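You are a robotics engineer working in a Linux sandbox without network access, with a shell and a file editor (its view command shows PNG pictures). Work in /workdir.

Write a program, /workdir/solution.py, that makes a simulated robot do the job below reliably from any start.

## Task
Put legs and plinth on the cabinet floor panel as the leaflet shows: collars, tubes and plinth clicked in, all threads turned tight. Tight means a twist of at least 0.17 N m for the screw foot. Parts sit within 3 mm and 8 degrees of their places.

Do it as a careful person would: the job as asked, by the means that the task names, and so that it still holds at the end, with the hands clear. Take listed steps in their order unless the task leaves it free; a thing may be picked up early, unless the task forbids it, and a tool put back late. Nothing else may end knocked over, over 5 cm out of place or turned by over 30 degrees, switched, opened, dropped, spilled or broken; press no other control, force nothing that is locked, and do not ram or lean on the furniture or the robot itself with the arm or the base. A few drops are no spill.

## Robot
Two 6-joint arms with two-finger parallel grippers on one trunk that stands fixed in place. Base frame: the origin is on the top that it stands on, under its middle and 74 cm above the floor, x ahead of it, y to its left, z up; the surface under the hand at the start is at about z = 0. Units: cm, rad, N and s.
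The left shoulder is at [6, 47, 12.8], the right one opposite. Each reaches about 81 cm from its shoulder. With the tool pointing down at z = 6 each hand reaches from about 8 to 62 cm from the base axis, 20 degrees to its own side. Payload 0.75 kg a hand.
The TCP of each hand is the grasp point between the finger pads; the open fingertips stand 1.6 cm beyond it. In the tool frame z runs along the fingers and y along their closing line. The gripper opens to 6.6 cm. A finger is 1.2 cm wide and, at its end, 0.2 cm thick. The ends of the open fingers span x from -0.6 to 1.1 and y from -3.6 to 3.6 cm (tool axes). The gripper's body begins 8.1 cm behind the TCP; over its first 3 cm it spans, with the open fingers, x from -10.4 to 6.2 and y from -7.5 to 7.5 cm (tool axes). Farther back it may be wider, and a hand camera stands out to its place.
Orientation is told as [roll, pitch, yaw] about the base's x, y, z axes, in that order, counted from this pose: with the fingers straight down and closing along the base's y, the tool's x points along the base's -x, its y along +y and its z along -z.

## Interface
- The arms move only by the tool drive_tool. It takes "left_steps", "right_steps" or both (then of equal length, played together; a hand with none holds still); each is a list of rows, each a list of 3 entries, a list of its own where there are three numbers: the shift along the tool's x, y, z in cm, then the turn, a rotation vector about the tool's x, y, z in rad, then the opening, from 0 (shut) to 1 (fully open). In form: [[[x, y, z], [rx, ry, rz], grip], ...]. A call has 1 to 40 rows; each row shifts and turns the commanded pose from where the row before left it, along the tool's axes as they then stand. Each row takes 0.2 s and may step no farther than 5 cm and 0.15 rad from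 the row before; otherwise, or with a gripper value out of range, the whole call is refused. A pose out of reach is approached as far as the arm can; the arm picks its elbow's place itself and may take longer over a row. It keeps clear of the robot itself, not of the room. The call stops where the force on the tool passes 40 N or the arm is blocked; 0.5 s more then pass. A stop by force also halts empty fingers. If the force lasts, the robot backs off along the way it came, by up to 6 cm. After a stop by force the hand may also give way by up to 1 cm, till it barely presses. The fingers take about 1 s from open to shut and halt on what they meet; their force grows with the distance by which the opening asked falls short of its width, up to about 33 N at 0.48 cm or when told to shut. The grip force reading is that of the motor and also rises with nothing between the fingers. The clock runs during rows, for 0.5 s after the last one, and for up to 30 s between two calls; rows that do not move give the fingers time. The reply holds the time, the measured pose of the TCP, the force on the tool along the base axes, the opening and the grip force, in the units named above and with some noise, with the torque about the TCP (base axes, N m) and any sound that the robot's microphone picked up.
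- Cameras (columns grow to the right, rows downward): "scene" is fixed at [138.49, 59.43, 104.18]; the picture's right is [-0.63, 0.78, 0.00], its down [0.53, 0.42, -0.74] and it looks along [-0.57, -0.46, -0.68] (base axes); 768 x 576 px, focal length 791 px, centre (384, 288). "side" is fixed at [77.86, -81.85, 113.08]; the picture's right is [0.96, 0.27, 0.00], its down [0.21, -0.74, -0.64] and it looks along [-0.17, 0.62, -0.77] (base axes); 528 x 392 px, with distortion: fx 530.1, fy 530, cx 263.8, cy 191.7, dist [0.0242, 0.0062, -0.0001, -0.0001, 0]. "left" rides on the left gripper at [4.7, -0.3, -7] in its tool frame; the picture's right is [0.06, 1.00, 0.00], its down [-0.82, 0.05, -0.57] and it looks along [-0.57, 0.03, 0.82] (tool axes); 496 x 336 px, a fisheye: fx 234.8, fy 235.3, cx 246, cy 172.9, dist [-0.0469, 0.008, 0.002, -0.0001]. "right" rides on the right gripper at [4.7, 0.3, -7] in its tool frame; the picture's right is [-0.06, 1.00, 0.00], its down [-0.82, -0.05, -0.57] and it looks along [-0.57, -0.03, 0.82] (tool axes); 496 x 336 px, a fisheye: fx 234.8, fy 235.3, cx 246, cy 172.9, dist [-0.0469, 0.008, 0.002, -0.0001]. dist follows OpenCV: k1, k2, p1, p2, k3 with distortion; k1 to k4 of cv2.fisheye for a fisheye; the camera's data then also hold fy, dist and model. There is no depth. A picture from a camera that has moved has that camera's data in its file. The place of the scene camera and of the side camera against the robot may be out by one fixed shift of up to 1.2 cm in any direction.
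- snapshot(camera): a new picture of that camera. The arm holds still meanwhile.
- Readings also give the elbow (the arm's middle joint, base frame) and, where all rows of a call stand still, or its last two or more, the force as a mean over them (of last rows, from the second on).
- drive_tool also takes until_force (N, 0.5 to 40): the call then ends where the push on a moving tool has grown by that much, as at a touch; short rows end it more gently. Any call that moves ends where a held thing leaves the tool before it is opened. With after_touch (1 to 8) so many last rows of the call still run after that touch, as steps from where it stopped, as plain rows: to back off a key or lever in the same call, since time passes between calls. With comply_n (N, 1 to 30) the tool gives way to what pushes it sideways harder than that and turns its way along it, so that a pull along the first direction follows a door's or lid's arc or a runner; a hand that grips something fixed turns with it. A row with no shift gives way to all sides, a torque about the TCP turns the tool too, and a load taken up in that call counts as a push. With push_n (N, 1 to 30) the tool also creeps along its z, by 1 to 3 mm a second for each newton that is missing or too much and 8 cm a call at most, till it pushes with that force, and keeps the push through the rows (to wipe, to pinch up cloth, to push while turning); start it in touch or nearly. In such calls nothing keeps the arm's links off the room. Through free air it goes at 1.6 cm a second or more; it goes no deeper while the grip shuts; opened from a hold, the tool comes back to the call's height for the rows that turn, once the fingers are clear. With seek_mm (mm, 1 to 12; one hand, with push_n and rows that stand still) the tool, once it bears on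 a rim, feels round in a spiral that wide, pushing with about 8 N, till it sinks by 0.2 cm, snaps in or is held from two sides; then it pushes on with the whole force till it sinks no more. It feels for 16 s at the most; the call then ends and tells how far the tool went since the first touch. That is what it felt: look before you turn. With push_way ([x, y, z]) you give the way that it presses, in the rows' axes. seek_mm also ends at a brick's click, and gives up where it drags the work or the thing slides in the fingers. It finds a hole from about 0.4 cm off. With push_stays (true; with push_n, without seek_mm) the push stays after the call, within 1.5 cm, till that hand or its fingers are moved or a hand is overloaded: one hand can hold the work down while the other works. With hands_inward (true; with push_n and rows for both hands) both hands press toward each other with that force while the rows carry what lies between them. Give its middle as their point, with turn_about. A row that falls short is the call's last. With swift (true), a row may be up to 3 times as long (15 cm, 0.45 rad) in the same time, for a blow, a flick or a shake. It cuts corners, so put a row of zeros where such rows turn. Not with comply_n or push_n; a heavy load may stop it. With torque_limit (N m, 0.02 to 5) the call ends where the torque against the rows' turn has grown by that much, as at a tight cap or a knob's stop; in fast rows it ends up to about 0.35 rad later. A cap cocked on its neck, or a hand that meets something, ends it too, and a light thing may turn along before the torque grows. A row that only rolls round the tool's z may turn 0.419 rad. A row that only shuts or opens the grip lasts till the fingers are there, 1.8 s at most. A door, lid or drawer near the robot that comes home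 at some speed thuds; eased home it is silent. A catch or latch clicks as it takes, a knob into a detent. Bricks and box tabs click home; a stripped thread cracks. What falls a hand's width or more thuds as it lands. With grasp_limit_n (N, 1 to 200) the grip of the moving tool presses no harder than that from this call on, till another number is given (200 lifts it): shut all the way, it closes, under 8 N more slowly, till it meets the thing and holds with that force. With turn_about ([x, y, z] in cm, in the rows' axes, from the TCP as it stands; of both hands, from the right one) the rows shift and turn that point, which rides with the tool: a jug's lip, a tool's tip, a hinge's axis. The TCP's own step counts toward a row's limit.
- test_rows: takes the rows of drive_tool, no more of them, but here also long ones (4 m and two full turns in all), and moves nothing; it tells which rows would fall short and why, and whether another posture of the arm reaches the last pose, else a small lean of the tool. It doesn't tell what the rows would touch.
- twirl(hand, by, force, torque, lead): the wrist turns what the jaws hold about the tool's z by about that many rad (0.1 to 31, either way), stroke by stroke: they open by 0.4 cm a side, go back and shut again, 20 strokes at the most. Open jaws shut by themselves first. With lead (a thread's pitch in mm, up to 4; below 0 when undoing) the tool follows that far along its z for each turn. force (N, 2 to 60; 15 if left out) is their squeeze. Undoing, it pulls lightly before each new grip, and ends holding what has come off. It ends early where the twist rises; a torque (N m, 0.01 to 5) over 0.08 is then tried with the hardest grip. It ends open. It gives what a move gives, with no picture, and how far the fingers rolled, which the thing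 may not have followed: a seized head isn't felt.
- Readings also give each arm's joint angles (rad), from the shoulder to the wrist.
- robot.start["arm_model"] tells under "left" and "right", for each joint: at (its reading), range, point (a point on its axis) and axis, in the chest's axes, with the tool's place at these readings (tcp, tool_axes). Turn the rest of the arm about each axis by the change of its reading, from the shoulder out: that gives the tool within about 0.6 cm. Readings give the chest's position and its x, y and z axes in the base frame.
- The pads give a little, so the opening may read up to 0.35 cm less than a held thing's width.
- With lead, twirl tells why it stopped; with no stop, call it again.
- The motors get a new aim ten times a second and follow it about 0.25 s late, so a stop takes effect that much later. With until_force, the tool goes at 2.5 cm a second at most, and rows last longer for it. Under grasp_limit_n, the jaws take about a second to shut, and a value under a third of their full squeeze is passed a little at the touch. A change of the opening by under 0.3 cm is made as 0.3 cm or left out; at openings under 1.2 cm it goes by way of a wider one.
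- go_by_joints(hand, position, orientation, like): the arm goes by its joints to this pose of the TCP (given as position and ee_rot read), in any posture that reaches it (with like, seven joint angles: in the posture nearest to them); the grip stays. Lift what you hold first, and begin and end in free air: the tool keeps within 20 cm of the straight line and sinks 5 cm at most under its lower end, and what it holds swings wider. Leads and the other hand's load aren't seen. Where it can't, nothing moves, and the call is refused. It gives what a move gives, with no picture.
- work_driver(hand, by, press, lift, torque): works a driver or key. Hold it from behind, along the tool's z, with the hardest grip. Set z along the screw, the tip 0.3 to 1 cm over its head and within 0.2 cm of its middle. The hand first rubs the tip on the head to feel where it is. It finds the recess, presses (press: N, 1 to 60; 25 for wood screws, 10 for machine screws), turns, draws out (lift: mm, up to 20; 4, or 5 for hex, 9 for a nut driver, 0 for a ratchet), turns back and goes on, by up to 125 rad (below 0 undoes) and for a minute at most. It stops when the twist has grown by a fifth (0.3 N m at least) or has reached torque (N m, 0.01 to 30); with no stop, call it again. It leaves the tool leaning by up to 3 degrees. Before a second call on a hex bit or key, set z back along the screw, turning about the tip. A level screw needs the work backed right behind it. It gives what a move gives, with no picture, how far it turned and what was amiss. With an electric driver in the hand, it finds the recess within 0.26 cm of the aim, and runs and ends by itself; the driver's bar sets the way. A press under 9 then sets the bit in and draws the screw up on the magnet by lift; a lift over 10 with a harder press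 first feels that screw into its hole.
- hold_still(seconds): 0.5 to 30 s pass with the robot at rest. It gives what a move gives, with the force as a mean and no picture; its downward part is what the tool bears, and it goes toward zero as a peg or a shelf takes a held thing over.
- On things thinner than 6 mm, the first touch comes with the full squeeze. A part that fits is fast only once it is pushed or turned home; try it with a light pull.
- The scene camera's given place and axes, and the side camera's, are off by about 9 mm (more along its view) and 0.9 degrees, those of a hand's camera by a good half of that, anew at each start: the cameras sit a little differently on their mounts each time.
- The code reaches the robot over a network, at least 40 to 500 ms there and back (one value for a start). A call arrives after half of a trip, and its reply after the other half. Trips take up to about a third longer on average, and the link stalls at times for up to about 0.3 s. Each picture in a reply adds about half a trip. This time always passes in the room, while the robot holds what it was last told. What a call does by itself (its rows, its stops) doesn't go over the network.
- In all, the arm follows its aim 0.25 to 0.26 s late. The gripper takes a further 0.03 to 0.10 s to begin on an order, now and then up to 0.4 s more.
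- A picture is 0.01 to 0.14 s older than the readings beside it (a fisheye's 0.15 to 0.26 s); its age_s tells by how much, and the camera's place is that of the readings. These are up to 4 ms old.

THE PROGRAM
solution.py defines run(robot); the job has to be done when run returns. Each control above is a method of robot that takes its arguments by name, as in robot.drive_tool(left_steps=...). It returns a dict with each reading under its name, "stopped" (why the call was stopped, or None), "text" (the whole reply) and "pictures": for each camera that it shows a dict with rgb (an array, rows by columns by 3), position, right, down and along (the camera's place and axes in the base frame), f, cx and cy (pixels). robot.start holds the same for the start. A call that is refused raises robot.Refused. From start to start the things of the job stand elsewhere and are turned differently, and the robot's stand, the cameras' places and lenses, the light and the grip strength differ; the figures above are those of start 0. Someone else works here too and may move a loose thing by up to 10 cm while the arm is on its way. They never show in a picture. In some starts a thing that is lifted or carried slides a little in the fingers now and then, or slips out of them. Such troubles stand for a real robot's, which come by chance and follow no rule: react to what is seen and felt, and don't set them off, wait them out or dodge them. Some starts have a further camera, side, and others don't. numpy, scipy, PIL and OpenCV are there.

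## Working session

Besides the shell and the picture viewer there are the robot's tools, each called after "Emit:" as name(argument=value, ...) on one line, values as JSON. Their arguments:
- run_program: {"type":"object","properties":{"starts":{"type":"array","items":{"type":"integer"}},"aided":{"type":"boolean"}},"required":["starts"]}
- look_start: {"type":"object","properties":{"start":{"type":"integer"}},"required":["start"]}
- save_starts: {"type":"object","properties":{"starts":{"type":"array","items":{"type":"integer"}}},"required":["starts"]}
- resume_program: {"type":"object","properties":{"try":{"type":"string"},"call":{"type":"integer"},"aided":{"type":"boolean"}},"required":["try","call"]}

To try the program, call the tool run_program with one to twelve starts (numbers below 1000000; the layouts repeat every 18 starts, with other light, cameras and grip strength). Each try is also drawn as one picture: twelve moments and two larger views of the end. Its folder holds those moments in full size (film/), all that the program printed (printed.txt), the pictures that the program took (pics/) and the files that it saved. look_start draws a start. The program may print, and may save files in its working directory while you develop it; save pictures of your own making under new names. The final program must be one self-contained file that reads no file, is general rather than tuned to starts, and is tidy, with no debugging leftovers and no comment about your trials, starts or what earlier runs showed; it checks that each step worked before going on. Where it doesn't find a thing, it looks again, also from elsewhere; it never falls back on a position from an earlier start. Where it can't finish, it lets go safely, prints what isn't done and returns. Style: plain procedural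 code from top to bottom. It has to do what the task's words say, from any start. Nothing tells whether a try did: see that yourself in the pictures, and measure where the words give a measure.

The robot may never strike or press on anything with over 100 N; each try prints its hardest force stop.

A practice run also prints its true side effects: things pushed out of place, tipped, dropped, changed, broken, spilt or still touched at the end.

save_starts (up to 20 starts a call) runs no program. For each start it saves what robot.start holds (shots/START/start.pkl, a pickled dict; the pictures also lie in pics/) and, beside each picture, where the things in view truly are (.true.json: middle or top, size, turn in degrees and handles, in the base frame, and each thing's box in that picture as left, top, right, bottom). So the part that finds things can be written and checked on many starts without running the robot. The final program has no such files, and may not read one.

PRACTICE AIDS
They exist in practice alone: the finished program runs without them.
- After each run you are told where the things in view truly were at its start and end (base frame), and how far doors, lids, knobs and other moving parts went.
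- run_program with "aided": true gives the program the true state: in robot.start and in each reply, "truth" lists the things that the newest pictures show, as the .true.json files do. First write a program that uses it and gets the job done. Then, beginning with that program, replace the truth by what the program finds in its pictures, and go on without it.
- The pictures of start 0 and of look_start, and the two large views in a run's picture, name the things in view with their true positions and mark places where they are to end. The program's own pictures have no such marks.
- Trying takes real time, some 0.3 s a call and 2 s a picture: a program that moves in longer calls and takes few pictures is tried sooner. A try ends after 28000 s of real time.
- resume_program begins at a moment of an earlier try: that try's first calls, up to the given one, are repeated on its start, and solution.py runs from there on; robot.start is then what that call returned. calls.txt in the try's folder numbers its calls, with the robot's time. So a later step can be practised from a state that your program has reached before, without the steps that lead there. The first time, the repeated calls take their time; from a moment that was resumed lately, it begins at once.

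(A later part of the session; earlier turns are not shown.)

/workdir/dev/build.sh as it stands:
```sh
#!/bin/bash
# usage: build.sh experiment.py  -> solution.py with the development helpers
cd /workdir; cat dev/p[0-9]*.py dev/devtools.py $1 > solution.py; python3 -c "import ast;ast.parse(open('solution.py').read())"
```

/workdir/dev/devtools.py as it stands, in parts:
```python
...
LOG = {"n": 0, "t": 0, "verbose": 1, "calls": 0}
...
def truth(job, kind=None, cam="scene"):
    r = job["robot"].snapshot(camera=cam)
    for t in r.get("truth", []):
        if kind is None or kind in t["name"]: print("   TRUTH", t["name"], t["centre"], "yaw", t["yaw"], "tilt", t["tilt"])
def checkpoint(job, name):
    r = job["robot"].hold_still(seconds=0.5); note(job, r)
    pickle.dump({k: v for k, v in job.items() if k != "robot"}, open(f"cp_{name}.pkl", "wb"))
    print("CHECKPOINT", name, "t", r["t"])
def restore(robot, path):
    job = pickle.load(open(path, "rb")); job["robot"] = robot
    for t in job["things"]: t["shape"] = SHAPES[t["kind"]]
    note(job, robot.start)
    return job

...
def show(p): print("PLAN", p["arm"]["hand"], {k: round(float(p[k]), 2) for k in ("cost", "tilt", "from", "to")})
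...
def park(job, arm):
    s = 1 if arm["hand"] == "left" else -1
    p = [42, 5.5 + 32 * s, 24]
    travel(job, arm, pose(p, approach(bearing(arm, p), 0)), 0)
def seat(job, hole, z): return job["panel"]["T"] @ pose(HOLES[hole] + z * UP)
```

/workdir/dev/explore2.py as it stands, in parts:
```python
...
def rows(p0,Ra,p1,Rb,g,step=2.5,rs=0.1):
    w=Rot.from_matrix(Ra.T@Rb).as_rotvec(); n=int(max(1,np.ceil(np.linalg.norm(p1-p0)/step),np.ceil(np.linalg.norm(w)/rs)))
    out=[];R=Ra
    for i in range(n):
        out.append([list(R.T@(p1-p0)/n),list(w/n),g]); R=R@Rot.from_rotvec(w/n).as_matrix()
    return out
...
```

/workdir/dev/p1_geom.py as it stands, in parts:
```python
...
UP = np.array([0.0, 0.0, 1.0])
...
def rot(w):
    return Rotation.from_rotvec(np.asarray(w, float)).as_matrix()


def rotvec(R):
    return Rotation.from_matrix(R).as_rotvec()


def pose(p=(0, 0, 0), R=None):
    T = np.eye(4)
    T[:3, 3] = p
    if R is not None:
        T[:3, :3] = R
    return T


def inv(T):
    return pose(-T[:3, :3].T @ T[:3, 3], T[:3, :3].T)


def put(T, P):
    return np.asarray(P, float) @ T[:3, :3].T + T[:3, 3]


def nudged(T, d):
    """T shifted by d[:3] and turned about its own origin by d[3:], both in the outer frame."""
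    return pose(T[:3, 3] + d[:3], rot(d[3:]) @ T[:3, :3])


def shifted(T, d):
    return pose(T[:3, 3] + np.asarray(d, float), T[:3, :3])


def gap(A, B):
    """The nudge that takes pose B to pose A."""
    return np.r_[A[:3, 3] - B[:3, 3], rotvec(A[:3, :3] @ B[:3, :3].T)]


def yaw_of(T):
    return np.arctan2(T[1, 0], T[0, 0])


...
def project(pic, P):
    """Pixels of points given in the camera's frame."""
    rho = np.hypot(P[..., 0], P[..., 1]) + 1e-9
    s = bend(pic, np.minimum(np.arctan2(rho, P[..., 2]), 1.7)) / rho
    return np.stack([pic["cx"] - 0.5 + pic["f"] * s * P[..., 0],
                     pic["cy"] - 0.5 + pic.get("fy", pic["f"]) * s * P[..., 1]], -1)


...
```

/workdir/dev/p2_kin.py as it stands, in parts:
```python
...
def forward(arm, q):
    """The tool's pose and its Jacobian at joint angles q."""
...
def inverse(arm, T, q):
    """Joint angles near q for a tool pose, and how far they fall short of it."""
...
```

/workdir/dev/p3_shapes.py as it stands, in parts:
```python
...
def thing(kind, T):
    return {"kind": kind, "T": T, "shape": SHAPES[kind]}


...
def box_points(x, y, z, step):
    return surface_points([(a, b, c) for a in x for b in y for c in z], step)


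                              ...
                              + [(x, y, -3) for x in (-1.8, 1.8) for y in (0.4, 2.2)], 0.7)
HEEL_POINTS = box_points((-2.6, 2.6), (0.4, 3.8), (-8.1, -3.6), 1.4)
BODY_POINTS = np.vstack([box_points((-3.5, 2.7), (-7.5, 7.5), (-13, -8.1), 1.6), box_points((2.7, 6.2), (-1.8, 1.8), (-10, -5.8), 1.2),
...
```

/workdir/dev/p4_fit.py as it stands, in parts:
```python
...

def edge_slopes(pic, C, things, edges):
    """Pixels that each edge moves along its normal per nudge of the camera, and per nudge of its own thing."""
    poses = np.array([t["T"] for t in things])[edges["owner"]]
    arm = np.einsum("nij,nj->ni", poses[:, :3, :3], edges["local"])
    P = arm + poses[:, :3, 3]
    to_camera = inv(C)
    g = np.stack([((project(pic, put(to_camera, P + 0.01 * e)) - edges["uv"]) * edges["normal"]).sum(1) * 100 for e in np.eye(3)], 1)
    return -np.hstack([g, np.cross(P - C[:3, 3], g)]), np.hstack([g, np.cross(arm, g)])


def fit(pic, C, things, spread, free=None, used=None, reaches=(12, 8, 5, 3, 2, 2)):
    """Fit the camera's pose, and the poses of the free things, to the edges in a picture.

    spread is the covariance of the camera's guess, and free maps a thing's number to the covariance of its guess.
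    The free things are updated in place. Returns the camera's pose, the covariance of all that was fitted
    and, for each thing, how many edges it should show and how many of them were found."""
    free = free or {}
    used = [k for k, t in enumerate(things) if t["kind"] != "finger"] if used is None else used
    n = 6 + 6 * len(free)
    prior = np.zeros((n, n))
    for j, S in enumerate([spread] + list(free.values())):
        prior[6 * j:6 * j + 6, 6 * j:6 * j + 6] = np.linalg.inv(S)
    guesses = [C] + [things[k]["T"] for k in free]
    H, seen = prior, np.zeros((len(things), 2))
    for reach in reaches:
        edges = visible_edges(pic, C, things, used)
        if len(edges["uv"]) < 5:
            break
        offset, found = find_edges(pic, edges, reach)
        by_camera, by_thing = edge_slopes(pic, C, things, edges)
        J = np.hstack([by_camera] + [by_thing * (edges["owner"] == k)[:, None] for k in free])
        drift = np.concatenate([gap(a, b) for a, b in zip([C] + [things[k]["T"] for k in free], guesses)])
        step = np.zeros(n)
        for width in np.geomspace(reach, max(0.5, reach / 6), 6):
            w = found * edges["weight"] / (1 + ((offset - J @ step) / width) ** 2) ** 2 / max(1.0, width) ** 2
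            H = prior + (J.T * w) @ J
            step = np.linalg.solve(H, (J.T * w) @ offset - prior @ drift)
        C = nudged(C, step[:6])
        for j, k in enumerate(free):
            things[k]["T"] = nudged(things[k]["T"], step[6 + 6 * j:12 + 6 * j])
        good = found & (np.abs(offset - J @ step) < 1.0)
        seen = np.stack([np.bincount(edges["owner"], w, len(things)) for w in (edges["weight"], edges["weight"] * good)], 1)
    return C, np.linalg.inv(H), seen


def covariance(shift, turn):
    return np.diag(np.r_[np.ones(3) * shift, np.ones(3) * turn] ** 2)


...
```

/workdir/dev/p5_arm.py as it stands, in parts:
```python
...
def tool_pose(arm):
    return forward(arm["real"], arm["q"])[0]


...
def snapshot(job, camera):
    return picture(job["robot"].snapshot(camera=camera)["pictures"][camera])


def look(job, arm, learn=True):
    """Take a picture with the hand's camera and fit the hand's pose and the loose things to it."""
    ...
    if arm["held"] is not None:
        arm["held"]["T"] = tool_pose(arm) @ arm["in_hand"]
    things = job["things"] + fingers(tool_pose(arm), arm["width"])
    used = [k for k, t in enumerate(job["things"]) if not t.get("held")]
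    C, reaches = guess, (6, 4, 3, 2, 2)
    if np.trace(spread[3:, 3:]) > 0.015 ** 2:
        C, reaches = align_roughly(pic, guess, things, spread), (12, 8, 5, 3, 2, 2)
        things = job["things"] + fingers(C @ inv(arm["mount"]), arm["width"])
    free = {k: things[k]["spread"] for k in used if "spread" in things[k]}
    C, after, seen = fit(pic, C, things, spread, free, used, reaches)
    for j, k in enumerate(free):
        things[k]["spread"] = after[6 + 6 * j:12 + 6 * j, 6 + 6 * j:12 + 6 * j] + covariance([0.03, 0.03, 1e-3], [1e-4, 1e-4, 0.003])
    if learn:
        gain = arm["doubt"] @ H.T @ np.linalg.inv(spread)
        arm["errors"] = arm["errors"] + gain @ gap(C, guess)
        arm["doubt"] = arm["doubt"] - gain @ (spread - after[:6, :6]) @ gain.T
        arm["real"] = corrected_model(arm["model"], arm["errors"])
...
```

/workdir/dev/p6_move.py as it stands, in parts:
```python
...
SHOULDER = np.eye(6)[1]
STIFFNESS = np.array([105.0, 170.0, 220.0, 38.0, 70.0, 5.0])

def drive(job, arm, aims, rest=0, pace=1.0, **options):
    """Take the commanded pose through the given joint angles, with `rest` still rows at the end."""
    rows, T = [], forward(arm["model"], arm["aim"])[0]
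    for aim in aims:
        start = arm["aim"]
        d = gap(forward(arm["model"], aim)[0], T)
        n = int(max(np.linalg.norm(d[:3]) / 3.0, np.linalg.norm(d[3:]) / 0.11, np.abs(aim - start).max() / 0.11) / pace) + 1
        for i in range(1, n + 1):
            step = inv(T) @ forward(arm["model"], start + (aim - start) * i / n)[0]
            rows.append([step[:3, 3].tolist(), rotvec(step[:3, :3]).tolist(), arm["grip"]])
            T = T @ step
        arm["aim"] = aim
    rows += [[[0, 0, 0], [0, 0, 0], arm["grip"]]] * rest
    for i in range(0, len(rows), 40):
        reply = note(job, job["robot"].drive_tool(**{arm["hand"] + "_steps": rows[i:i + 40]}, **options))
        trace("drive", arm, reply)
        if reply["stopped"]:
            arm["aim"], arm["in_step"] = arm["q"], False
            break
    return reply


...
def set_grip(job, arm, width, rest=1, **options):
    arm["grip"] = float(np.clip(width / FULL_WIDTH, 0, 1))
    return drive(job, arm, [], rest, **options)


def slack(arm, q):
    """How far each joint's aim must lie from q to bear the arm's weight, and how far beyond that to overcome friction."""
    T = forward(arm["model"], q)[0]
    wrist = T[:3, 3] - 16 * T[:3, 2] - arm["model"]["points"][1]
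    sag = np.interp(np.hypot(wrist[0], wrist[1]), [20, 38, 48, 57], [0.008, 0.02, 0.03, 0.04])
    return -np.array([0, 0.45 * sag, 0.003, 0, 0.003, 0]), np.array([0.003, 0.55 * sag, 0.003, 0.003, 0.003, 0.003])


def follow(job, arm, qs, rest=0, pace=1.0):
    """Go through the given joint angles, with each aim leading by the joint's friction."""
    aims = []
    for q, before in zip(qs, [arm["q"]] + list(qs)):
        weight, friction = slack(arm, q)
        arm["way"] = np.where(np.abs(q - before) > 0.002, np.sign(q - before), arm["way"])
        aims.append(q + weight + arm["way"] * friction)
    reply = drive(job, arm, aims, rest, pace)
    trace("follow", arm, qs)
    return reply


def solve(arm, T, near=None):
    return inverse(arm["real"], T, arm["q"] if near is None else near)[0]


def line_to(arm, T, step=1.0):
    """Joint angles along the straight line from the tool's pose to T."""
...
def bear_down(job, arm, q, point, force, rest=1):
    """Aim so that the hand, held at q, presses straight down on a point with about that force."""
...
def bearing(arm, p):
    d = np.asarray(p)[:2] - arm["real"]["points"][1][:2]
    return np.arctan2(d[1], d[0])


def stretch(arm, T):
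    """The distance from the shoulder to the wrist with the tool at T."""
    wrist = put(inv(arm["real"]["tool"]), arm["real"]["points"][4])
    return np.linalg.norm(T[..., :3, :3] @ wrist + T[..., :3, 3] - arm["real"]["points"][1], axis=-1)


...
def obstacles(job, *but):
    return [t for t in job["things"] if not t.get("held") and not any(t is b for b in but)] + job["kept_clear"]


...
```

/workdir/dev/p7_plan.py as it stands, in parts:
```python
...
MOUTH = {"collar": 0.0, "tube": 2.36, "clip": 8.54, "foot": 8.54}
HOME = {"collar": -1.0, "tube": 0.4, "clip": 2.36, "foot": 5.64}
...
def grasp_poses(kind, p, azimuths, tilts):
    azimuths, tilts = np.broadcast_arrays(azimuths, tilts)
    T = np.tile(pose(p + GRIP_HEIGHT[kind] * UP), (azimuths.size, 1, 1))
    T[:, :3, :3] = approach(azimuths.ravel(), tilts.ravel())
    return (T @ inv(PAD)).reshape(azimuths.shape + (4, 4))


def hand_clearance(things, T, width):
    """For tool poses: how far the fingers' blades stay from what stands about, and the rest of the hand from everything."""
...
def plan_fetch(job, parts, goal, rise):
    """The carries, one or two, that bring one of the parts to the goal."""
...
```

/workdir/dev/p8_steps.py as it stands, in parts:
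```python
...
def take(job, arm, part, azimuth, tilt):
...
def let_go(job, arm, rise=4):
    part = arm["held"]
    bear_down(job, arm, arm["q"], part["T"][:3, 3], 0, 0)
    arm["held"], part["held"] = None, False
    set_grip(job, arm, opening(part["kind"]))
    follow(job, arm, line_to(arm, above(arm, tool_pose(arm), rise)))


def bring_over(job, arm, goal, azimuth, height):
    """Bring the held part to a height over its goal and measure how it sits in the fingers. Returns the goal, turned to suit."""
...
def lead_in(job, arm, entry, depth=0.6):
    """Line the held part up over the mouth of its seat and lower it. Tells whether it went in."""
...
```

```bash
cd /workdir; grep hold_still runs/010_start12/calls.txt; python3 - <<'EOF'
import re
def sub(path,a,b):
    s=open(path).read(); assert a in s,(path,a); open(path,'w').write(s.replace(a,b))
sub('dev/p3_shapes.py','HEEL_POINTS = box_points((-2.6, 2.6), (0.4, 3.8), (-8.1, -3.6), 1.4)','HEEL_POINTS = box_points((-2.6, 2.6), (0.3, 2.5), (-8.1, -3.4), 1.1)')
s=open('dev/p4_fit.py').read()
a=s.index('def edge_slopes'); b=s.index('def fit(')
s=s[:a]+'''def edge_slopes(pic, C, things, edges):
    """Where each edge lies, and the pixels that it moves along its normal per shift of its thing."""
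    poses = np.array([t["T"] for t in things])[edges["owner"]]
    P = np.einsum("nij,nj->ni", poses[:, :3, :3], edges["local"]) + poses[:, :3, 3]
    to_camera = inv(C)
    return P, np.stack([((project(pic, put(to_camera, P + 0.01 * e)) - edges["uv"]) * edges["normal"]).sum(1) * 100 for e in np.eye(3)], 1)


'''+s[b:]
s=s.replace('''        by_camera, by_thing = edge_slopes(pic, C, things, edges)
        J = np.hstack([by_camera] + [by_thing * (edges["owner"] == k)[:, None] for k in free])
''','''        P, g = edge_slopes(pic, C, things, edges)
        J = np.hstack([-g, -np.cross(P - C[:3, 3], g)] + [np.hstack([g, np.cross(P - things[k]["T"][:3, 3], g)])
                                                         * np.isin(edges["owner"], riders[k])[:, None] for k in free])
''')
s=s.replace('''            things[k]["T"] = nudged(things[k]["T"], step[6 + 6 * j:12 + 6 * j])
''','''            move = nudged(things[k]["T"], step[6 + 6 * j:12 + 6 * j]) @ inv(things[k]["T"])
            for i in riders[k]:
                things[i]["T"] = move @ things[i]["T"]
''')
s=s.replace('''    n = 6 + 6 * len(free)
''','''    riders = {k: [k] + [i for i, t in enumerate(things) if t.get("set") and things[k]["kind"] == "panel"] for k in free}
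    n = 6 + 6 * len(free)
''')
open('dev/p4_fit.py','w').write(s)
sub('dev/p5_arm.py','for k in used if "spread" in things[k]}','for k in used if "spread" in things[k] and not things[k].get("set")}')
s=open('dev/p6_move.py').read()
a=s.index('    sag = np.interp'); b=s.index('def follow')
s=s[:a]+'''    r = np.hypot(wrist[0], wrist[1])
    return (-np.array([0, 0.007 + 0.0004 * r, 0.006 + 0.00012 * r, 0, -0.002, 0]),
            np.array([0.002, 0.009 + 0.00027 * r, 0.008, 0.003, 0.004, 0.003]))


'''+s[b:]
s=s.replace('STIFFNESS = np.array([105.0, 170.0, 220.0, 38.0, 70.0, 5.0])','STIFFNESS = np.array([105.0, 260.0, 330.0, 38.0, 100.0, 5.0])')
open('dev/p6_move.py','w').write(s)
EOF
cat > dev/e5.py <<'EOF'
def level(s, yaw=None): return covariance([s, s, 1e-3], [1e-4, 1e-4, yaw or s / 15])
def run(robot):
    job = restore(robot, "/workdir/runs/010_start12/cp_foot.pkl"); W = job["things"]; job["panel"] = W[0]
    L, R = job["arms"]["left"], job["arms"]["right"]
    W[5]["set"] = W[9]["set"] = True; W[0]["spread"] = level(.3)
    foot = W[12]
    spot = pose([55.7, 4.5, 2.7], foot["T"][:3, :3]); spot = pose(spot[:3, 3], rot(UP * yaw_of(foot["T"])))
    lead_in(job, L, spot, 0.2); let_go(job, L); foot["T"] = spot; foot["spread"] = level(.3, 1e-3)
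    park(job, L)
    c = plan_fetch(job, [foot], seat(job, 0, HOME["foot"]), 4)[0]; show(c)
    take(job, R, foot, c["from"], c["tilt"])
    goal = bring_over(job, R, seat(job, 0, HOME["foot"]), c["to"], MOUTH["foot"] - HOME["foot"] + 3)
    goal = pose(seat(job, 0, HOME["foot"])[:3, 3], goal[:3, :3])
    print("panel", W[0]["T"][:3, 3], yaw_of(W[0]["T"]), foot["T"][:3, 3]); truth(job, "foot")
    print(lead_in(job, R, shifted(goal, (MOUTH["foot"] - HOME["foot"]) * UP)))
    follow(job, R, line_to(R, goal @ inv(R["in_hand"]), .5), 2); print(gap(foot["T"], goal))
    bear_down(job, R, R["q"], goal[:3, 3], 0)
    R["held"], foot["held"] = None, False
    set_grip(job, R, 6.6); truth(job, "foot")
    pic, C, _ = look(job, R)
    checkpoint(job, "in")
EOF
dev/build.sh dev/e5.py
```

```text
30 62.2 s hold_still
60 111.4 s hold_still
81 149.4 s hold_still
```

Emit:
resume_program(try="runs/010_start12", call=81, aided=true)

```text
start 12: the program ran to its end; ended at 200 s after 34 calls; force stops 0; side effects: none; picture: runs/011_start12/film.png
truly, at the start (base frame, cm): plinth clip middle [63.5, 31.7, 1.7], turned 90.0 degrees; plinth clip middle [63.5, 40.7, 1.7], turned 90.0 degrees; leg collar middle [66.7, -20.5, 2.6], turned 90.0 degrees; leg tube middle [66.7, -29.5, 5.0], turned 90.0 degrees; screw foot middle [52.5, 31.7, 3.0], turned 90.0 degrees; leg collar middle [58.9, -29.5, 2.6], turned 90.0 degrees; leg tube middle [58.9, -20.5, 5.0], turned 90.0 degrees; screw foot middle [43.8, 31.7, 3.0], turned 90.0 degrees; leg collar middle [51.1, -20.5, 2.6], turned 90.0 degrees; leg tube middle [51.1, -29.5, 5.0], turned 90.0 degrees; screw foot middle [52.5, 40.7, 3.0], turned 90.0 degrees; leg collar middle [43.3, -29.5, 2.6], turned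 90.0 degrees; leg tube middle [43.3, -20.5, 5.0], turned 90.0 degrees; screw foot middle [43.8, 40.7, 3.0], turned 90.0 degrees; plinth middle [42.9, 5.5, 5.5], turned 90.0 degrees; leg leaflet middle [22.9, 2.3, 13.3], turned 89.0 degrees
truly, at the end (base frame, cm): plinth clip middle [63.5, 31.7, 1.7], turned 90.0 degrees; plinth clip middle [63.5, 40.7, 1.7], turned 90.0 degrees; leg collar middle [66.7, -20.5, 2.6], turned 90.0 degrees; leg tube middle [66.7, -29.5, 5.0], turned 90.0 degrees; screw foot middle [52.5, 31.7, 3.0], turned 90.0 degrees; leg collar middle [58.9, -29.5, 2.6], turned 90.0 degrees; leg tube middle [58.9, -20.5, 5.0], turned 90.0 degrees; screw foot middle [43.8, 31.7, 3.0], turned 90.0 degrees; leg collar middle [51.1, -20.5, 2.6], turned 90.0 degrees; leg tube middle [51.1, -29.5, 5.0], turned 90.0 degrees; screw foot middle [56.1, -7.8, 11.5], turned 68.0 degrees; leg collar middle [56.1, -7.8, 3.4], turned 94.0 degrees; leg tube middle [56.1, -7.8, 7.2], turned 90.0 degrees; screw foot middle [43.8, 40.7, 3.0], turned 90.0 degrees; plinth middle [42.8, 5.5, 5.5], turned 90.0 degrees; cabinet floor panel middle [59.5, 5.7, 1.8], turned 90.0 degrees
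    trim [ 0.12 -0.17  0.  ] [-0.8 -0.7 -0. ]
    trim [0.04 0.18 0.  ] [ 0.  -0.6  0. ]
    trim [ 0.   -0.13 -0.  ] [-0.7 -0.4  0. ]
    trim [0.01 0.07 0.  ] [-0.1 -0.4  0.1]
    trim [-0.07 -0.1   0.  ] [-0.6 -0.1  0.1]
    trim [ 0.2  -0.11 -0.  ] [-0.4 -1.  -0.2]
  led in [-0.14  0.06  0.06  0.    0.01  0.01]
PLAN right {'cost': 0.92, 'tilt': 0.9, 'from': 0.53, 'to': 0.65}
  look #1 t=171.4 seen [303. 244.] change [0.02 0.05 0.11] [0.1 0.1 0.1]
    trim [ 0.24 -0.16  0.09] [ 0.   0.  -0.1]
    trim [0.1  0.05 0.17] [0.4 0.5 0.3]
    trim [ 0.   -0.03 -0.29] [-0.1  0.5  0.8]
    trim [-0.03  0.03 -0.18] [-0.2  0.6  1. ]
    trim [0.23 0.04 0.2 ] [ 0.  -0.2  0.5]
    trim [ 0.09 -0.01  0.01] [-0.   0.5  0.4]
  look #2 t=180.2 seen [311. 207.] change [-0.01  0.01  0.01] [-0.   0.1  0. ]
  took foot 4.99 33.0
  look #3 t=187.1 seen [268. 227.] change [ 0.09  0.01 -0.01] [-0.  -0.1  0. ]
  held #4 t=187.1 seen [78. 47.] change [0.06 0.05 0.03] [ 0.6 -1.4  0. ]
panel [59.28  5.5   2.7 ] 0.0022265501358164803 [55.71 -7.92 14.22]
   TRUTH screw foot [52.5, 31.7, 3.0] yaw 90.0 tilt 0
   TRUTH screw foot [43.8, 31.7, 3.0] yaw 90.0 tilt 0
   TRUTH screw foot [55.8, -7.8, 16.2] yaw 69.0 tilt 0
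   TRUTH screw foot [43.8, 40.7, 3.0] yaw 90.0 tilt 0
    trim [0.05 0.09 0.  ] [ 0.5 -0.5  0.1]
    trim [ 0.04  0.05 -0.  ] [ 0.3 -0.5  0.1]
  led in [-0.06  0.01 -1.02 -0.01  0.02 -0.  ]
True
[ 0.19  0.11  1.08  0.01 -0.01 -0.  ]
   TRUTH screw foot [52.5, 31.7, 3.0] yaw 90.0 tilt 0
   TRUTH screw foot [43.8, 31.7, 3.0] yaw 90.0 tilt 0
   TRUTH screw foot [56.1, -7.8, 11.5] yaw 68.0 tilt 0
   TRUTH screw foot [43.8, 40.7, 3.0] yaw 90.0 tilt 0
  look #5 t=197.5 seen [308. 235.] change [-0.06 -0.01  0.01] [ 0.   0.1 -0. ]
CHECKPOINT in t 199.9
```

```bash
cd /workdir; cat runs/011_start12/printed.txt | head -12| cut -c1-200; grep hold_still runs/011_start12/calls.txt; ls runs/011_start12/ov
```

```text
    trim [ 0.12 -0.17  0.  ] [-0.8 -0.7 -0. ]
    trim [0.04 0.18 0.  ] [ 0.  -0.6  0. ]
    trim [ 0.   -0.13 -0.  ] [-0.7 -0.4  0. ]
    trim [0.01 0.07 0.  ] [-0.1 -0.4  0.1]
    trim [-0.07 -0.1   0.  ] [-0.6 -0.1  0.1]
    trim [ 0.2  -0.11 -0.  ] [-0.4 -1.  -0.2]
  led in [-0.14  0.06  0.06  0.    0.01  0.01]
PLAN right {'cost': 0.92, 'tilt': 0.9, 'from': 0.53, 'to': 0.65}
  look #1 t=171.4 seen [303. 244.] change [0.02 0.05 0.11] [0.1 0.1 0.1]
    trim [ 0.24 -0.16  0.09] [ 0.   0.  -0.1]
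    trim [0.1  0.05 0.17] [0.4 0.5 0.3]
    trim [ 0.   -0.03 -0.29] [-0.1  0.5  0.8]
30 62.2 s hold_still
60 111.4 s hold_still
81 149.4 s hold_still
115 199.9 s hold_still
001.pkl
001_look.jpg
002.pkl
002_look.jpg
003.pkl
003_look.jpg
004.pkl
004_held.jpg
005.pkl
005_look.jpg
```

```bash
cd /workdir; cat > dev/e6.py <<'EOF'
def foot_truth(job):
    r = job["robot"].snapshot(camera="scene")
    t = [t for t in r["truth"] if "foot" in t["name"] and t["centre"][1] < 0][0]
    return t
def run(robot):
    job = restore(robot, "/workdir/runs/011_start12/cp_in.pkl"); W = job["things"]; job["panel"] = W[0]
    L, R = job["arms"]["left"], job["arms"]["right"]
    foot = W[12]; foot["set"] = False
    LOG["verbose"] = 0
    tilt = 0.7; b = bearing(R, foot["T"][:3, 3]); az = np.linspace(b + .8, b - .8, 13)
    def arc(azs):
        qs, q = [], R["q"]
        for a in azs:
            q = solve(R, grasp_poses("foot", foot["T"][:3, 3] - .15 * UP, a, tilt), q); qs.append(q)
        return qs
    T = grasp_poses("foot", foot["T"][:3, 3], az, tilt)
    print("clear", hand_clearance(obstacles(job, foot), T, 6.6).round(1), stretch(R, T).round(1))
    follow(job, R, line_to(R, grasp_poses("foot", foot["T"][:3, 3], b, tilt)))
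    follow(job, R, arc(az[6::-1]), 1)
    limit, last, still = 5, foot_truth(job), 0
    for n in range(40):
        foot["spread"] = covariance([.1, .1, .2], 1e-3)
        look(job, R)
        G = grasp_poses("foot", foot["T"][:3, 3] - .15 * UP, az[0], tilt)
        e0 = gap(G, tool_pose(R))
        r = set_grip(job, R, 0, 2, grasp_limit_n=limit); gf = r["right_gripper_force"]
        r = follow(job, R, arc(az[1:]), 1, 1.25)
        G = grasp_poses("foot", foot["T"][:3, 3] - .15 * UP, az[-1], tilt)
        t = foot_truth(job); turned = (last["yaw"] - t["yaw"]) % 180; last = t
        print(n, "lim", limit, gf, "w", R["width"], "turned", turned, "at", t["centre"], "est", foot["T"][:3, 3], "e0", e0[:3], "e1", gap(G, tool_pose(R))[:3], "aim-q", np.round((R["aim"] - R["q"]) * 1e3)[3:], "M", r["right_moment"], "F", r["right_ft_force"])
        if "crack" in r["text"]: break
        set_grip(job, R, 6.6, 1)
        follow(job, R, arc(az[-2::-1]), 1, 1.25)
        if turned < 45 or turned > 150:
            if still == 0: checkpoint(job, "seated")
            still += 1
            if limit >= 33: break
            limit = min(33, round(limit * 1.35))
EOF
dev/build.sh dev/e6.py
```

```text
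(no output)
```

Emit:
resume_program(try="runs/011_start12", call=115, aided=true)

```text
start 12: the program crashed; ended at 210 s after 5 calls; force stops 0; side effects: leg foot2 is still touched; picture: runs/012_start12/film.png
truly, at the start (base frame, cm): plinth clip middle [63.5, 31.7, 1.7], turned 90.0 degrees; plinth clip middle [63.5, 40.7, 1.7], turned 90.0 degrees; leg collar middle [66.7, -20.5, 2.6], turned 90.0 degrees; leg tube middle [66.7, -29.5, 5.0], turned 90.0 degrees; screw foot middle [52.5, 31.7, 3.0], turned 90.0 degrees; leg collar middle [58.9, -29.5, 2.6], turned 90.0 degrees; leg tube middle [58.9, -20.5, 5.0], turned 90.0 degrees; screw foot middle [43.8, 31.7, 3.0], turned 90.0 degrees; leg collar middle [51.1, -20.5, 2.6], turned 90.0 degrees; leg tube middle [51.1, -29.5, 5.0], turned 90.0 degrees; screw foot middle [52.5, 40.7, 3.0], turned 90.0 degrees; leg collar middle [43.3, -29.5, 2.6], turned 90.0 degrees; leg tube middle [43.3, -20.5, 5.0], turned 90.0 degrees; screw foot middle [43.8, 40.7, 3.0], turned 90.0 degrees; plinth middle [42.9, 5.5, 5.5], turned 90.0 degrees; leg leaflet middle [22.9, 2.3, 13.3], turned 89.0 degrees
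truly, at the end (base frame, cm): plinth clip middle [63.5, 31.7, 1.7], turned 90.0 degrees; plinth clip middle [63.5, 40.7, 1.7], turned 90.0 degrees; leg collar middle [66.7, -20.5, 2.6], turned 90.0 degrees; leg tube middle [66.7, -29.5, 5.0], turned 90.0 degrees; screw foot middle [52.5, 31.7, 3.0], turned 90.0 degrees; leg collar middle [58.9, -29.5, 2.6], turned 90.0 degrees; leg tube middle [58.9, -20.5, 5.0], turned 90.0 degrees; screw foot middle [43.8, 31.7, 3.0], turned 90.0 degrees; leg collar middle [51.1, -20.5, 2.6], turned 90.0 degrees; leg tube middle [51.1, -29.5, 5.0], turned 90.0 degrees; screw foot middle [56.2, -7.9, 11.5], turned 67.0 degrees; leg collar middle [56.2, -7.9, 3.4], turned 95.0 degrees; leg tube middle [56.2, -7.9, 7.2], turned 90.0 degrees; screw foot middle [43.8, 40.7, 3.0], turned 90.0 degrees; plinth middle [42.8, 5.5, 5.5], turned 90.0 degrees; cabinet floor panel middle [59.6, 5.7, 1.8], turned 90.0 degrees
clear [1.8 1.8 1.8 1.8 1.8 1.8 1.8 1.8 1.8 1.8 1.8 1.8 1.8] [57.4 56.1 55.  54.1 53.4 53.  52.8 52.9 53.2 53.9 54.7 55.8 57. ]
  look #1 t=206.0 seen [352. 180.] change [-0.02  0.11 -0.01] [-0.1  0.  -0.2]
Traceback (most recent call last):
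  File "solution.py", line 1038, in run
    r = follow(job, R, arc(az[1:]), 1, 1.25)
  File "solution.py", line 647, in follow
    reply = drive(job, arm, aims, rest, pace)
  File "solution.py", line 605, in drive
    rows.append([step[:3, 3].tolist(), rotvec(step[:3, :3]).tolist(), arm["grip"]])
                                       ~~~~~~^^^^^^^^^^^^^^
  File "solution.py", line 21, in rotvec
    return Rotation.from_matrix(R).as_rotvec()
           ~~~~~~~~~~~~~~~~~~~~^^^
  File "scipy/spatial/transform/_rotation.pyx", line 1143, in scipy.spatial.transform._rotation.Rotation.from_matrix
ValueError: Non-positive determinant (left-handed or null coordinate frame) in rotation matrix 0: [[ 1.84e+18 -1.49e+18  1.70e+18]
 [-4.37e+17  3.96e+18  1.18e+18]
 [ 1.81e+18  7.04e+17  2.62e+18]].
```

```bash
cd /workdir; grep -v "look #" runs/012_start12/printed.txt | cut -c1-240
```

```text
clear [1.8 1.8 1.8 1.8 1.8 1.8 1.8 1.8 1.8 1.8 1.8 1.8 1.8] [57.4 56.1 55.  54.1 53.4 53.  52.8 52.9 53.2 53.9 54.7 55.8 57. ]
Traceback (most recent call last):
  File "solution.py", line 1038, in run
    r = follow(job, R, arc(az[1:]), 1, 1.25)
  File "solution.py", line 647, in follow
    reply = drive(job, arm, aims, rest, pace)
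  File "solution.py", line 605, in drive
    rows.append([step[:3, 3].tolist(), rotvec(step[:3, :3]).tolist(), arm["grip"]])
                                       ~~~~~~^^^^^^^^^^^^^^
  File "solution.py", line 21, in rotvec
    return Rotation.from_matrix(R).as_rotvec()
           ~~~~~~~~~~~~~~~~~~~~^^^
  File "scipy/spatial/transform/_rotation.pyx", line 1143, in scipy.spatial.transform._rotation.Rotation.from_matrix
ValueError: Non-positive determinant (left-handed or null coordinate frame) in rotation matrix 0: [[ 1.84e+18 -1.49e+18  1.70e+18]
 [-4.37e+17  3.96e+18  1.18e+18]
 [ 1.81e+18  7.04e+17  2.62e+18]].
```

```bash
cd /workdir; python3 - <<'EOF'
def sub(path,a,b):
    s=open(path).read(); assert a in s,(path,a); open(path,'w').write(s.replace(a,b))
sub('dev/p6_move.py','''            step = inv(T) @ forward(arm["model"], start + (aim - start) * i / n)[0]
            rows.append([step[:3, 3].tolist(), rotvec(step[:3, :3]).tolist(), arm["grip"]])
            T = T @ step
''','''            before, T = T, forward(arm["model"], start + (aim - start) * i / n)[0]
            step = inv(before) @ T
            rows.append([step[:3, 3].tolist(), rotvec(step[:3, :3]).tolist(), arm["grip"]])
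''')
sub('dev/e6.py','        look(job, R)\n','        W[0]["spread"] = covariance([.3, .3, 1e-3], [1e-4, 1e-4, .02]); foot["set"] = False\n        look(job, R); print("   panel", W[0]["T"][:2, 3], round(yaw_of(W[0]["T"]), 3))\n')
EOF
dev/build.sh dev/e6.py
```

```text
(no output)
```

Emit:
resume_program(try="runs/011_start12", call=115, aided=true)

```text
start 12: the program crashed; ended at 210 s after 6 calls; force stops 0; side effects: leg foot2 is still touched; picture: runs/013_start12/film.png
truly, at the start (base frame, cm): plinth clip middle [63.5, 31.7, 1.7], turned 90.0 degrees; plinth clip middle [63.5, 40.7, 1.7], turned 90.0 degrees; leg collar middle [66.7, -20.5, 2.6], turned 90.0 degrees; leg tube middle [66.7, -29.5, 5.0], turned 90.0 degrees; screw foot middle [52.5, 31.7, 3.0], turned 90.0 degrees; leg collar middle [58.9, -29.5, 2.6], turned 90.0 degrees; leg tube middle [58.9, -20.5, 5.0], turned 90.0 degrees; screw foot middle [43.8, 31.7, 3.0], turned 90.0 degrees; leg collar middle [51.1, -20.5, 2.6], turned 90.0 degrees; leg tube middle [51.1, -29.5, 5.0], turned 90.0 degrees; screw foot middle [52.5, 40.7, 3.0], turned 90.0 degrees; leg collar middle [43.3, -29.5, 2.6], turned 90.0 degrees; leg tube middle [43.3, -20.5, 5.0], turned 90.0 degrees; screw foot middle [43.8, 40.7, 3.0], turned 90.0 degrees; plinth middle [42.9, 5.5, 5.5], turned 90.0 degrees; leg leaflet middle [22.9, 2.3, 13.3], turned 89.0 degrees
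truly, at the end (base frame, cm): plinth clip middle [63.5, 31.7, 1.7], turned 90.0 degrees; plinth clip middle [63.5, 40.7, 1.7], turned 90.0 degrees; leg collar middle [66.7, -20.5, 2.6], turned 90.0 degrees; leg tube middle [66.7, -29.5, 5.0], turned 90.0 degrees; screw foot middle [52.5, 31.7, 3.0], turned 90.0 degrees; leg collar middle [58.9, -29.5, 2.6], turned 90.0 degrees; leg tube middle [58.9, -20.5, 5.0], turned 90.0 degrees; screw foot middle [43.8, 31.7, 3.0], turned 90.0 degrees; leg collar middle [51.1, -20.5, 2.6], turned 90.0 degrees; leg tube middle [51.1, -29.5, 5.0], turned 90.0 degrees; screw foot middle [56.1, -7.9, 11.5], turned 68.0 degrees; leg collar middle [56.1, -7.9, 3.4], turned 94.0 degrees; leg tube middle [56.1, -7.9, 7.2], turned 90.0 degrees; screw foot middle [43.8, 40.7, 3.0], turned 90.0 degrees; plinth middle [42.8, 5.5, 5.5], turned 90.0 degrees; cabinet floor panel middle [59.5, 5.7, 1.8], turned 90.0 degrees
clear [1.8 1.8 1.8 1.8 1.8 1.8 1.8 1.8 1.8 1.8 1.8 1.8 1.8] [57.4 56.1 55.  54.1 53.4 53.  52.8 52.9 53.2 53.9 54.7 55.8 57. ]
  look #1 t=205.9 seen [353. 192.] change [ 0.11  0.1  -0.01] [-0.1 -0.  -0.2]
   panel [59.48  5.5 ] 0.008
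Traceback (most recent call last):
  File "solution.py", line 1039, in run
    r = follow(job, R, arc(az[1:]), 1, 1.25)
  File "solution.py", line 647, in follow
    reply = drive(job, arm, aims, rest, pace)
  File "solution.py", line 610, in drive
    reply = note(job, job["robot"].drive_tool(**{arm["hand"] + "_steps": rows[i:i + 40]}, **options))
                      ~~~~~~~~~~~~~~~~~~~~~~~^^^^^^^^^^^^^^^^^^^^^^^^^^^^^^^^^^^^^^^^^^^^^^^^^^^^^^^
Refused: row 1 steps farther than a row can; nothing moved
```

```bash
cd /workdir; grep -v "look #" runs/013_start12/printed.txt | cut -c1-240 | head -50
```

```text
clear [1.8 1.8 1.8 1.8 1.8 1.8 1.8 1.8 1.8 1.8 1.8 1.8 1.8] [57.4 56.1 55.  54.1 53.4 53.  52.8 52.9 53.2 53.9 54.7 55.8 57. ]
   panel [59.48  5.5 ] 0.008
Traceback (most recent call last):
  File "solution.py", line 1039, in run
    r = follow(job, R, arc(az[1:]), 1, 1.25)
  File "solution.py", line 647, in follow
    reply = drive(job, arm, aims, rest, pace)
  File "solution.py", line 610, in drive
    reply = note(job, job["robot"].drive_tool(**{arm["hand"] + "_steps": rows[i:i + 40]}, **options))
                      ~~~~~~~~~~~~~~~~~~~~~~~^^^^^^^^^^^^^^^^^^^^^^^^^^^^^^^^^^^^^^^^^^^^^^^^^^^^^^^
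Refused: row 1 steps farther than a row can; nothing moved
```

```bash
cd /workdir; cat > dev/t4.py <<'EOF'
import sys,glob,time
exec(''.join(open(f).read() for f in sorted(glob.glob('/workdir/dev/p[0-9]*.py'))+['/workdir/dev/devtools.py']))
job=pickle.load(open('/workdir/runs/011_start12/cp_in.pkl','rb')); W=job['things']; foot=W[12]
pic,C,things,R=pickle.load(open('/workdir/runs/013_start12/ov/001.pkl','rb')); R['held']=None
tilt = 0.7; b = bearing(R, foot["T"][:3, 3]); az = np.linspace(b + .8, b - .8, 13)
q=R['q']; print(q,R['aim'])
for a in az:
    q,s=inverse(R['real'],grasp_poses("foot", foot["T"][:3, 3] - .15 * UP, a, tilt),q); print(q,s)
EOF
python3 dev/t4.py; tail -7 runs/013_start12/calls.txt
```

```text
[ 0.49  0.76  0.87  0.63  1.12 -1.2 ] [ 0.49  0.75  0.84  0.63  1.13 -1.19]
[ 0.5   0.75  0.88  0.63  1.12 -1.19] 3.265603996482753e-06
[ 0.52  0.68  1.    0.59  0.99 -1.09] 2.0655250153096308e-05
[ 0.54  0.63  1.09  0.54  0.87 -0.95] 1.3149970712874068e-05
[ 0.57  0.59  1.16  0.45  0.78 -0.78] 1.155487957157863e-05
[ 0.6   0.57  1.2   0.34  0.7  -0.58] 1.2738876499945099e-05
[ 0.63  0.55  1.23  0.19  0.65 -0.34] 1.624118281214458e-05
[ 0.66  0.54  1.24  0.02  0.63 -0.08] 1.3885267622155893e-05
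[ 0.7   0.55  1.23 -0.15  0.65  0.18] 7.691882289989116e-06
[ 0.73  0.56  1.21 -0.3   0.7   0.42] 1.1979210847445647e-05
[ 0.76  0.59  1.16 -0.41  0.77  0.62] 1.2606564304142025e-05
[ 0.79  0.63  1.09 -0.5   0.87  0.79] 1.3674783097965303e-05
[ 0.81  0.68  1.01 -0.56  0.99  0.93] 1.6882728789578123e-05
[ 0.83  0.74  0.89 -0.6   1.11  1.04] 2.7864619235483406e-05
114 198.2 s snapshot
115 199.9 s hold_still
116 201.9 s drive_tool
117 205.9 s drive_tool
118 206.2 s snapshot
119 206.6 s snapshot
120 209.3 s drive_tool
```

```bash
cd /workdir; python3 - <<'EOF'
def sub(path,a,b):
    s=open(path).read(); assert a in s,(path,a); open(path,'w').write(s.replace(a,b))
sub('dev/e6.py','        r = follow(job, R, arc(az[1:]), 1, 1.25)\n','        if n == 0: print(r["text"], R["q"], R["aim"], np.array(arc(az[1:])), foot["T"])\n        r = follow(job, R, arc(az[1:]), 1, 1.0)\n')
EOF
dev/build.sh dev/e6.py
```

```text
(no output)
```

Emit:
resume_program(try="runs/011_start12", call=115, aided=true)

```text
start 12: the program crashed; ended at 215 s after 9 calls; force stops 0; side effects: none; picture: runs/014_start12/film.png
truly, at the start (base frame, cm): plinth clip middle [63.5, 31.7, 1.7], turned 90.0 degrees; plinth clip middle [63.5, 40.7, 1.7], turned 90.0 degrees; leg collar middle [66.7, -20.5, 2.6], turned 90.0 degrees; leg tube middle [66.7, -29.5, 5.0], turned 90.0 degrees; screw foot middle [52.5, 31.7, 3.0], turned 90.0 degrees; leg collar middle [58.9, -29.5, 2.6], turned 90.0 degrees; leg tube middle [58.9, -20.5, 5.0], turned 90.0 degrees; screw foot middle [43.8, 31.7, 3.0], turned 90.0 degrees; leg collar middle [51.1, -20.5, 2.6], turned 90.0 degrees; leg tube middle [51.1, -29.5, 5.0], turned 90.0 degrees; screw foot middle [52.5, 40.7, 3.0],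 turned 90.0 degrees; leg collar middle [43.3, -29.5, 2.6], turned 90.0 degrees; leg tube middle [43.3, -20.5, 5.0], turned 90.0 degrees; screw foot middle [43.8, 40.7, 3.0], turned 90.0 degrees; plinth middle [42.9, 5.5, 5.5], turned 90.0 degrees; leg leaflet middle [22.9, 2.3, 13.3], turned 89.0 degrees
truly, at the end (base frame, cm): plinth clip middle [63.5, 31.7, 1.7], turned 90.0 degrees; plinth clip middle [63.5, 40.7, 1.7], turned 90.0 degrees; leg collar middle [68.9, -25.4, 2.6], turned 53.0 degrees; leg tube middle [66.7, -29.5, 5.0], turned 90.0 degrees; screw foot middle [52.5, 31.7, 3.0], turned 90.0 degrees; leg collar middle [58.9, -29.5, 2.6], turned 90.0 degrees; leg tube middle [62.4, -26.6, 5.0], turned 1.0 degrees; screw foot middle [43.8, 31.7, 3.0], turned 90.0 degrees; leg collar middle [51.1, -20.5, 2.6], turned 90.0 degrees; leg tube middle [51.1, -29.5, 5.0], turned 90.0 degrees; screw foot middle [67.0, -17.3, 11.5], turned 141.0 degrees; leg collar middle [66.9, -17.3, 3.4], turned 115.0 degrees; leg tube middle [66.9, -17.3, 7.2], turned 110.0 degrees; screw foot middle [43.8, 40.7, 3.0], turned 90.0 degrees; plinth middle [42.8, 5.5, 5.5], turned 90.0 degrees; cabinet floor panel middle [65.5, -3.4, 1.8], turned 111.0 degrees
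ent: [0.07, -0.34, -0.23]
right_width: 5.11
right_gripper_force: 3.8
right_joint angles: [0.496, 0.754, 0.0, 0.869, 0.632, 1.121, -1.199]
right_elbow: [27.89, -35.2, 30.6]
right joints allow a turn about the tool's z of: [4.189, -1.745]
chest position: [0.01, -0.0, 12.81]
chest axes: [[1.0, 0.0, 0.0], [0.0, 1.0, 0.0], [0.0, 0.0, 1.0]] [ 0.5   0.75  0.87  0.63  1.12 -1.2 ] [ 0.49  0.75  0.84  0.63  1.13 -1.19] [[-1.14  1.22  0.25  0.63  1.26  3.05]
 [-1.37  1.22  0.25  0.87  2.2   3.05]
 [-1.5   1.22  0.25  1.94  2.12  3.05]
 [-1.55  1.22  0.25  2.23  1.17  3.05]
 [-1.56  1.22  0.25  1.01  0.76  3.05]
 [-1.56  1.22  0.25  0.59  1.8   3.05]
 [-1.58  1.22  0.25  1.37  2.2   3.05]
 [-1.6   1.22  0.25  2.25  1.69  3.05]
 [-1.59  1.22  0.25  1.77  0.74  3.05]
 [-1.57  1.22  0.25  0.62  1.25  3.05]
 [-1.58  1.22  0.25  0.87  2.2   3.05]
 [-1.6   1.22  0.25  1.96  2.1   3.05]] [[ 5.61e+26 -4.37e+25  3.17e+26  0.00e+00]
 [-4.81e+26  5.04e+26  2.41e+26 -4.10e+03]
 [ 2.13e+26  3.55e+26  5.29e+26 -4.10e+03]
 [ 0.00e+00  0.00e+00  0.00e+00  1.00e+00]]
  drive t 212.8 [ 68.   -27.08  12.  ] F [18.7, 2.1, 4.4] w 3.0 stopped in row 9 (right hand): the held thing left the tool; the commanded pose is now the measured one ['stopped in row 9 (right hand): the held thing left the tool; the commanded pose is now the measured one']
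0 lim 5 3.8 w 3.0 turned 107.0 at [67.0, -17.3, 11.5] est [    0. -4096. -4096.] e0 [  -56.23 -4088.15 -4105.35] e1 [  -68.29 -4068.88 -4103.74] aim-q [0. 0. 0.] M [-0.13, 0.29, 0.27] F [18.7, 2.1, 4.4]
Traceback (most recent call last):
  File "solution.py", line 1046, in run
    follow(job, R, arc(az[-2::-1]), 1, 1.25)
    ~~~~~~^^^^^^^^^^^^^^^^^^^^^^^^^^^^^^^^^^
  File "solution.py", line 647, in follow
    reply = drive(job, arm, aims, rest, pace)
  File "solution.py", line 610, in drive
    reply = note(job, job["robot"].drive_tool(**{arm["hand"] + "_steps": rows[i:i + 40]}, **options))
                      ~~~~~~~~~~~~~~~~~~~~~~~^^^^^^^^^^^^^^^^^^^^^^^^^^^^^^^^^^^^^^^^^^^^^^^^^^^^^^^
Refused: row 1 steps farther than a row can; nothing moved
```

```bash
cd /workdir; grep -v "look #" runs/014_start12/printed.txt | cut -c1-240 | head -70
```

```text
clear [1.8 1.8 1.8 1.8 1.8 1.8 1.8 1.8 1.8 1.8 1.8 1.8 1.8] [57.4 56.1 55.  54.1 53.4 53.  52.8 52.9 53.2 53.9 54.7 55.8 57. ]
   panel [59.48  5.5 ] 0.008
t: 209.3
left_position: [42.0, 37.23, 23.62]
left_ee_rot: [0.0, -0.016, -0.236]
left_ft_force: [-1.5, 0.1, -1.4]
left_mean force: [-1.68, 0.41, -0.09]
left_moment: [-0.02, 0.0, -0.01]
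left_width: 6.6
left_gripper_force: 0.0
left_joint angles: [0.265, 0.035, 0.0, 1.501, 0.0, 1.59, 0.03]
left_elbow: [12.69, 45.19, 42.6]
right_position: [56.14, -7.78, 14.03]
right_ee_rot: [-0.091, -0.721, 1.562]
right_ft_force: [-17.8, -10.1, -0.5]
right_mean force: [-18.87, -9.26, -1.56]
right_moment: [0.07, -0.34, -0.23]
right_width: 5.11
right_gripper_force: 3.8
right_joint angles: [0.496, 0.754, 0.0, 0.869, 0.632, 1.121, -1.199]
right_elbow: [27.89, -35.2, 30.6]
right joints allow a turn about the tool's z of: [4.189, -1.745]
chest position: [0.01, -0.0, 12.81]
chest axes: [[1.0, 0.0, 0.0], [0.0, 1.0, 0.0], [0.0, 0.0, 1.0]] [ 0.5   0.75  0.87  0.63  1.12 -1.2 ] [ 0.49  0.75  0.84  0.63  1.13 -1.19] [[-1.14  1.22  0.25  0.63  1.26  3.05]
 [-1.37  1.22  0.25  0.87  2.2   3.05]
 [-1.5   1.22  0.25  1.94  2.12  3.05]
 [-1.55  1.22  0.25  2.23  1.17  3.05]
 [-1.56  1.22  0.25  1.01  0.76  3.05]
 [-1.56  1.22  0.25  0.59  1.8   3.05]
 [-1.58  1.22  0.25  1.37  2.2   3.05]
 [-1.6   1.22  0.25  2.25  1.69  3.05]
 [-1.59  1.22  0.25  1.77  0.74  3.05]
 [-1.57  1.22  0.25  0.62  1.25  3.05]
 [-1.58  1.22  0.25  0.87  2.2   3.05]
 [-1.6   1.22  0.25  1.96  2.1   3.05]] [[ 5.61e+26 -4.37e+25  3.17e+26  0.00e+00]
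 [-4.81e+26  5.04e+26  2.41e+26 -4.10e+03]
 [ 2.13e+26  3.55e+26  5.29e+26 -4.10e+03]
 [ 0.00e+00  0.00e+00  0.00e+00  1.00e+00]]
  drive t 212.8 [ 68.   -27.08  12.  ] F [18.7, 2.1, 4.4] w 3.0 stopped in row 9 (right hand): the held thing left the tool; the commanded pose is now the measured one ['stopped in row 9 (right hand): the held thing left the tool; the comma
0 lim 5 3.8 w 3.0 turned 107.0 at [67.0, -17.3, 11.5] est [    0. -4096. -4096.] e0 [  -56.23 -4088.15 -4105.35] e1 [  -68.29 -4068.88 -4103.74] aim-q [0. 0. 0.] M [-0.13, 0.29, 0.27] F [18.7, 2.1, 4.4]
Traceback (most recent call last):
  File "solution.py", line 1046, in run
    follow(job, R, arc(az[-2::-1]), 1, 1.25)
    ~~~~~~^^^^^^^^^^^^^^^^^^^^^^^^^^^^^^^^^^
  File "solution.py", line 647, in follow
    reply = drive(job, arm, aims, rest, pace)
  File "solution.py", line 610, in drive
    reply = note(job, job["robot"].drive_tool(**{arm["hand"] + "_steps": rows[i:i + 40]}, **options))
                      ~~~~~~~~~~~~~~~~~~~~~~~^^^^^^^^^^^^^^^^^^^^^^^^^^^^^^^^^^^^^^^^^^^^^^^^^^^^^^^
Refused: row 1 steps farther than a row can; nothing moved
```

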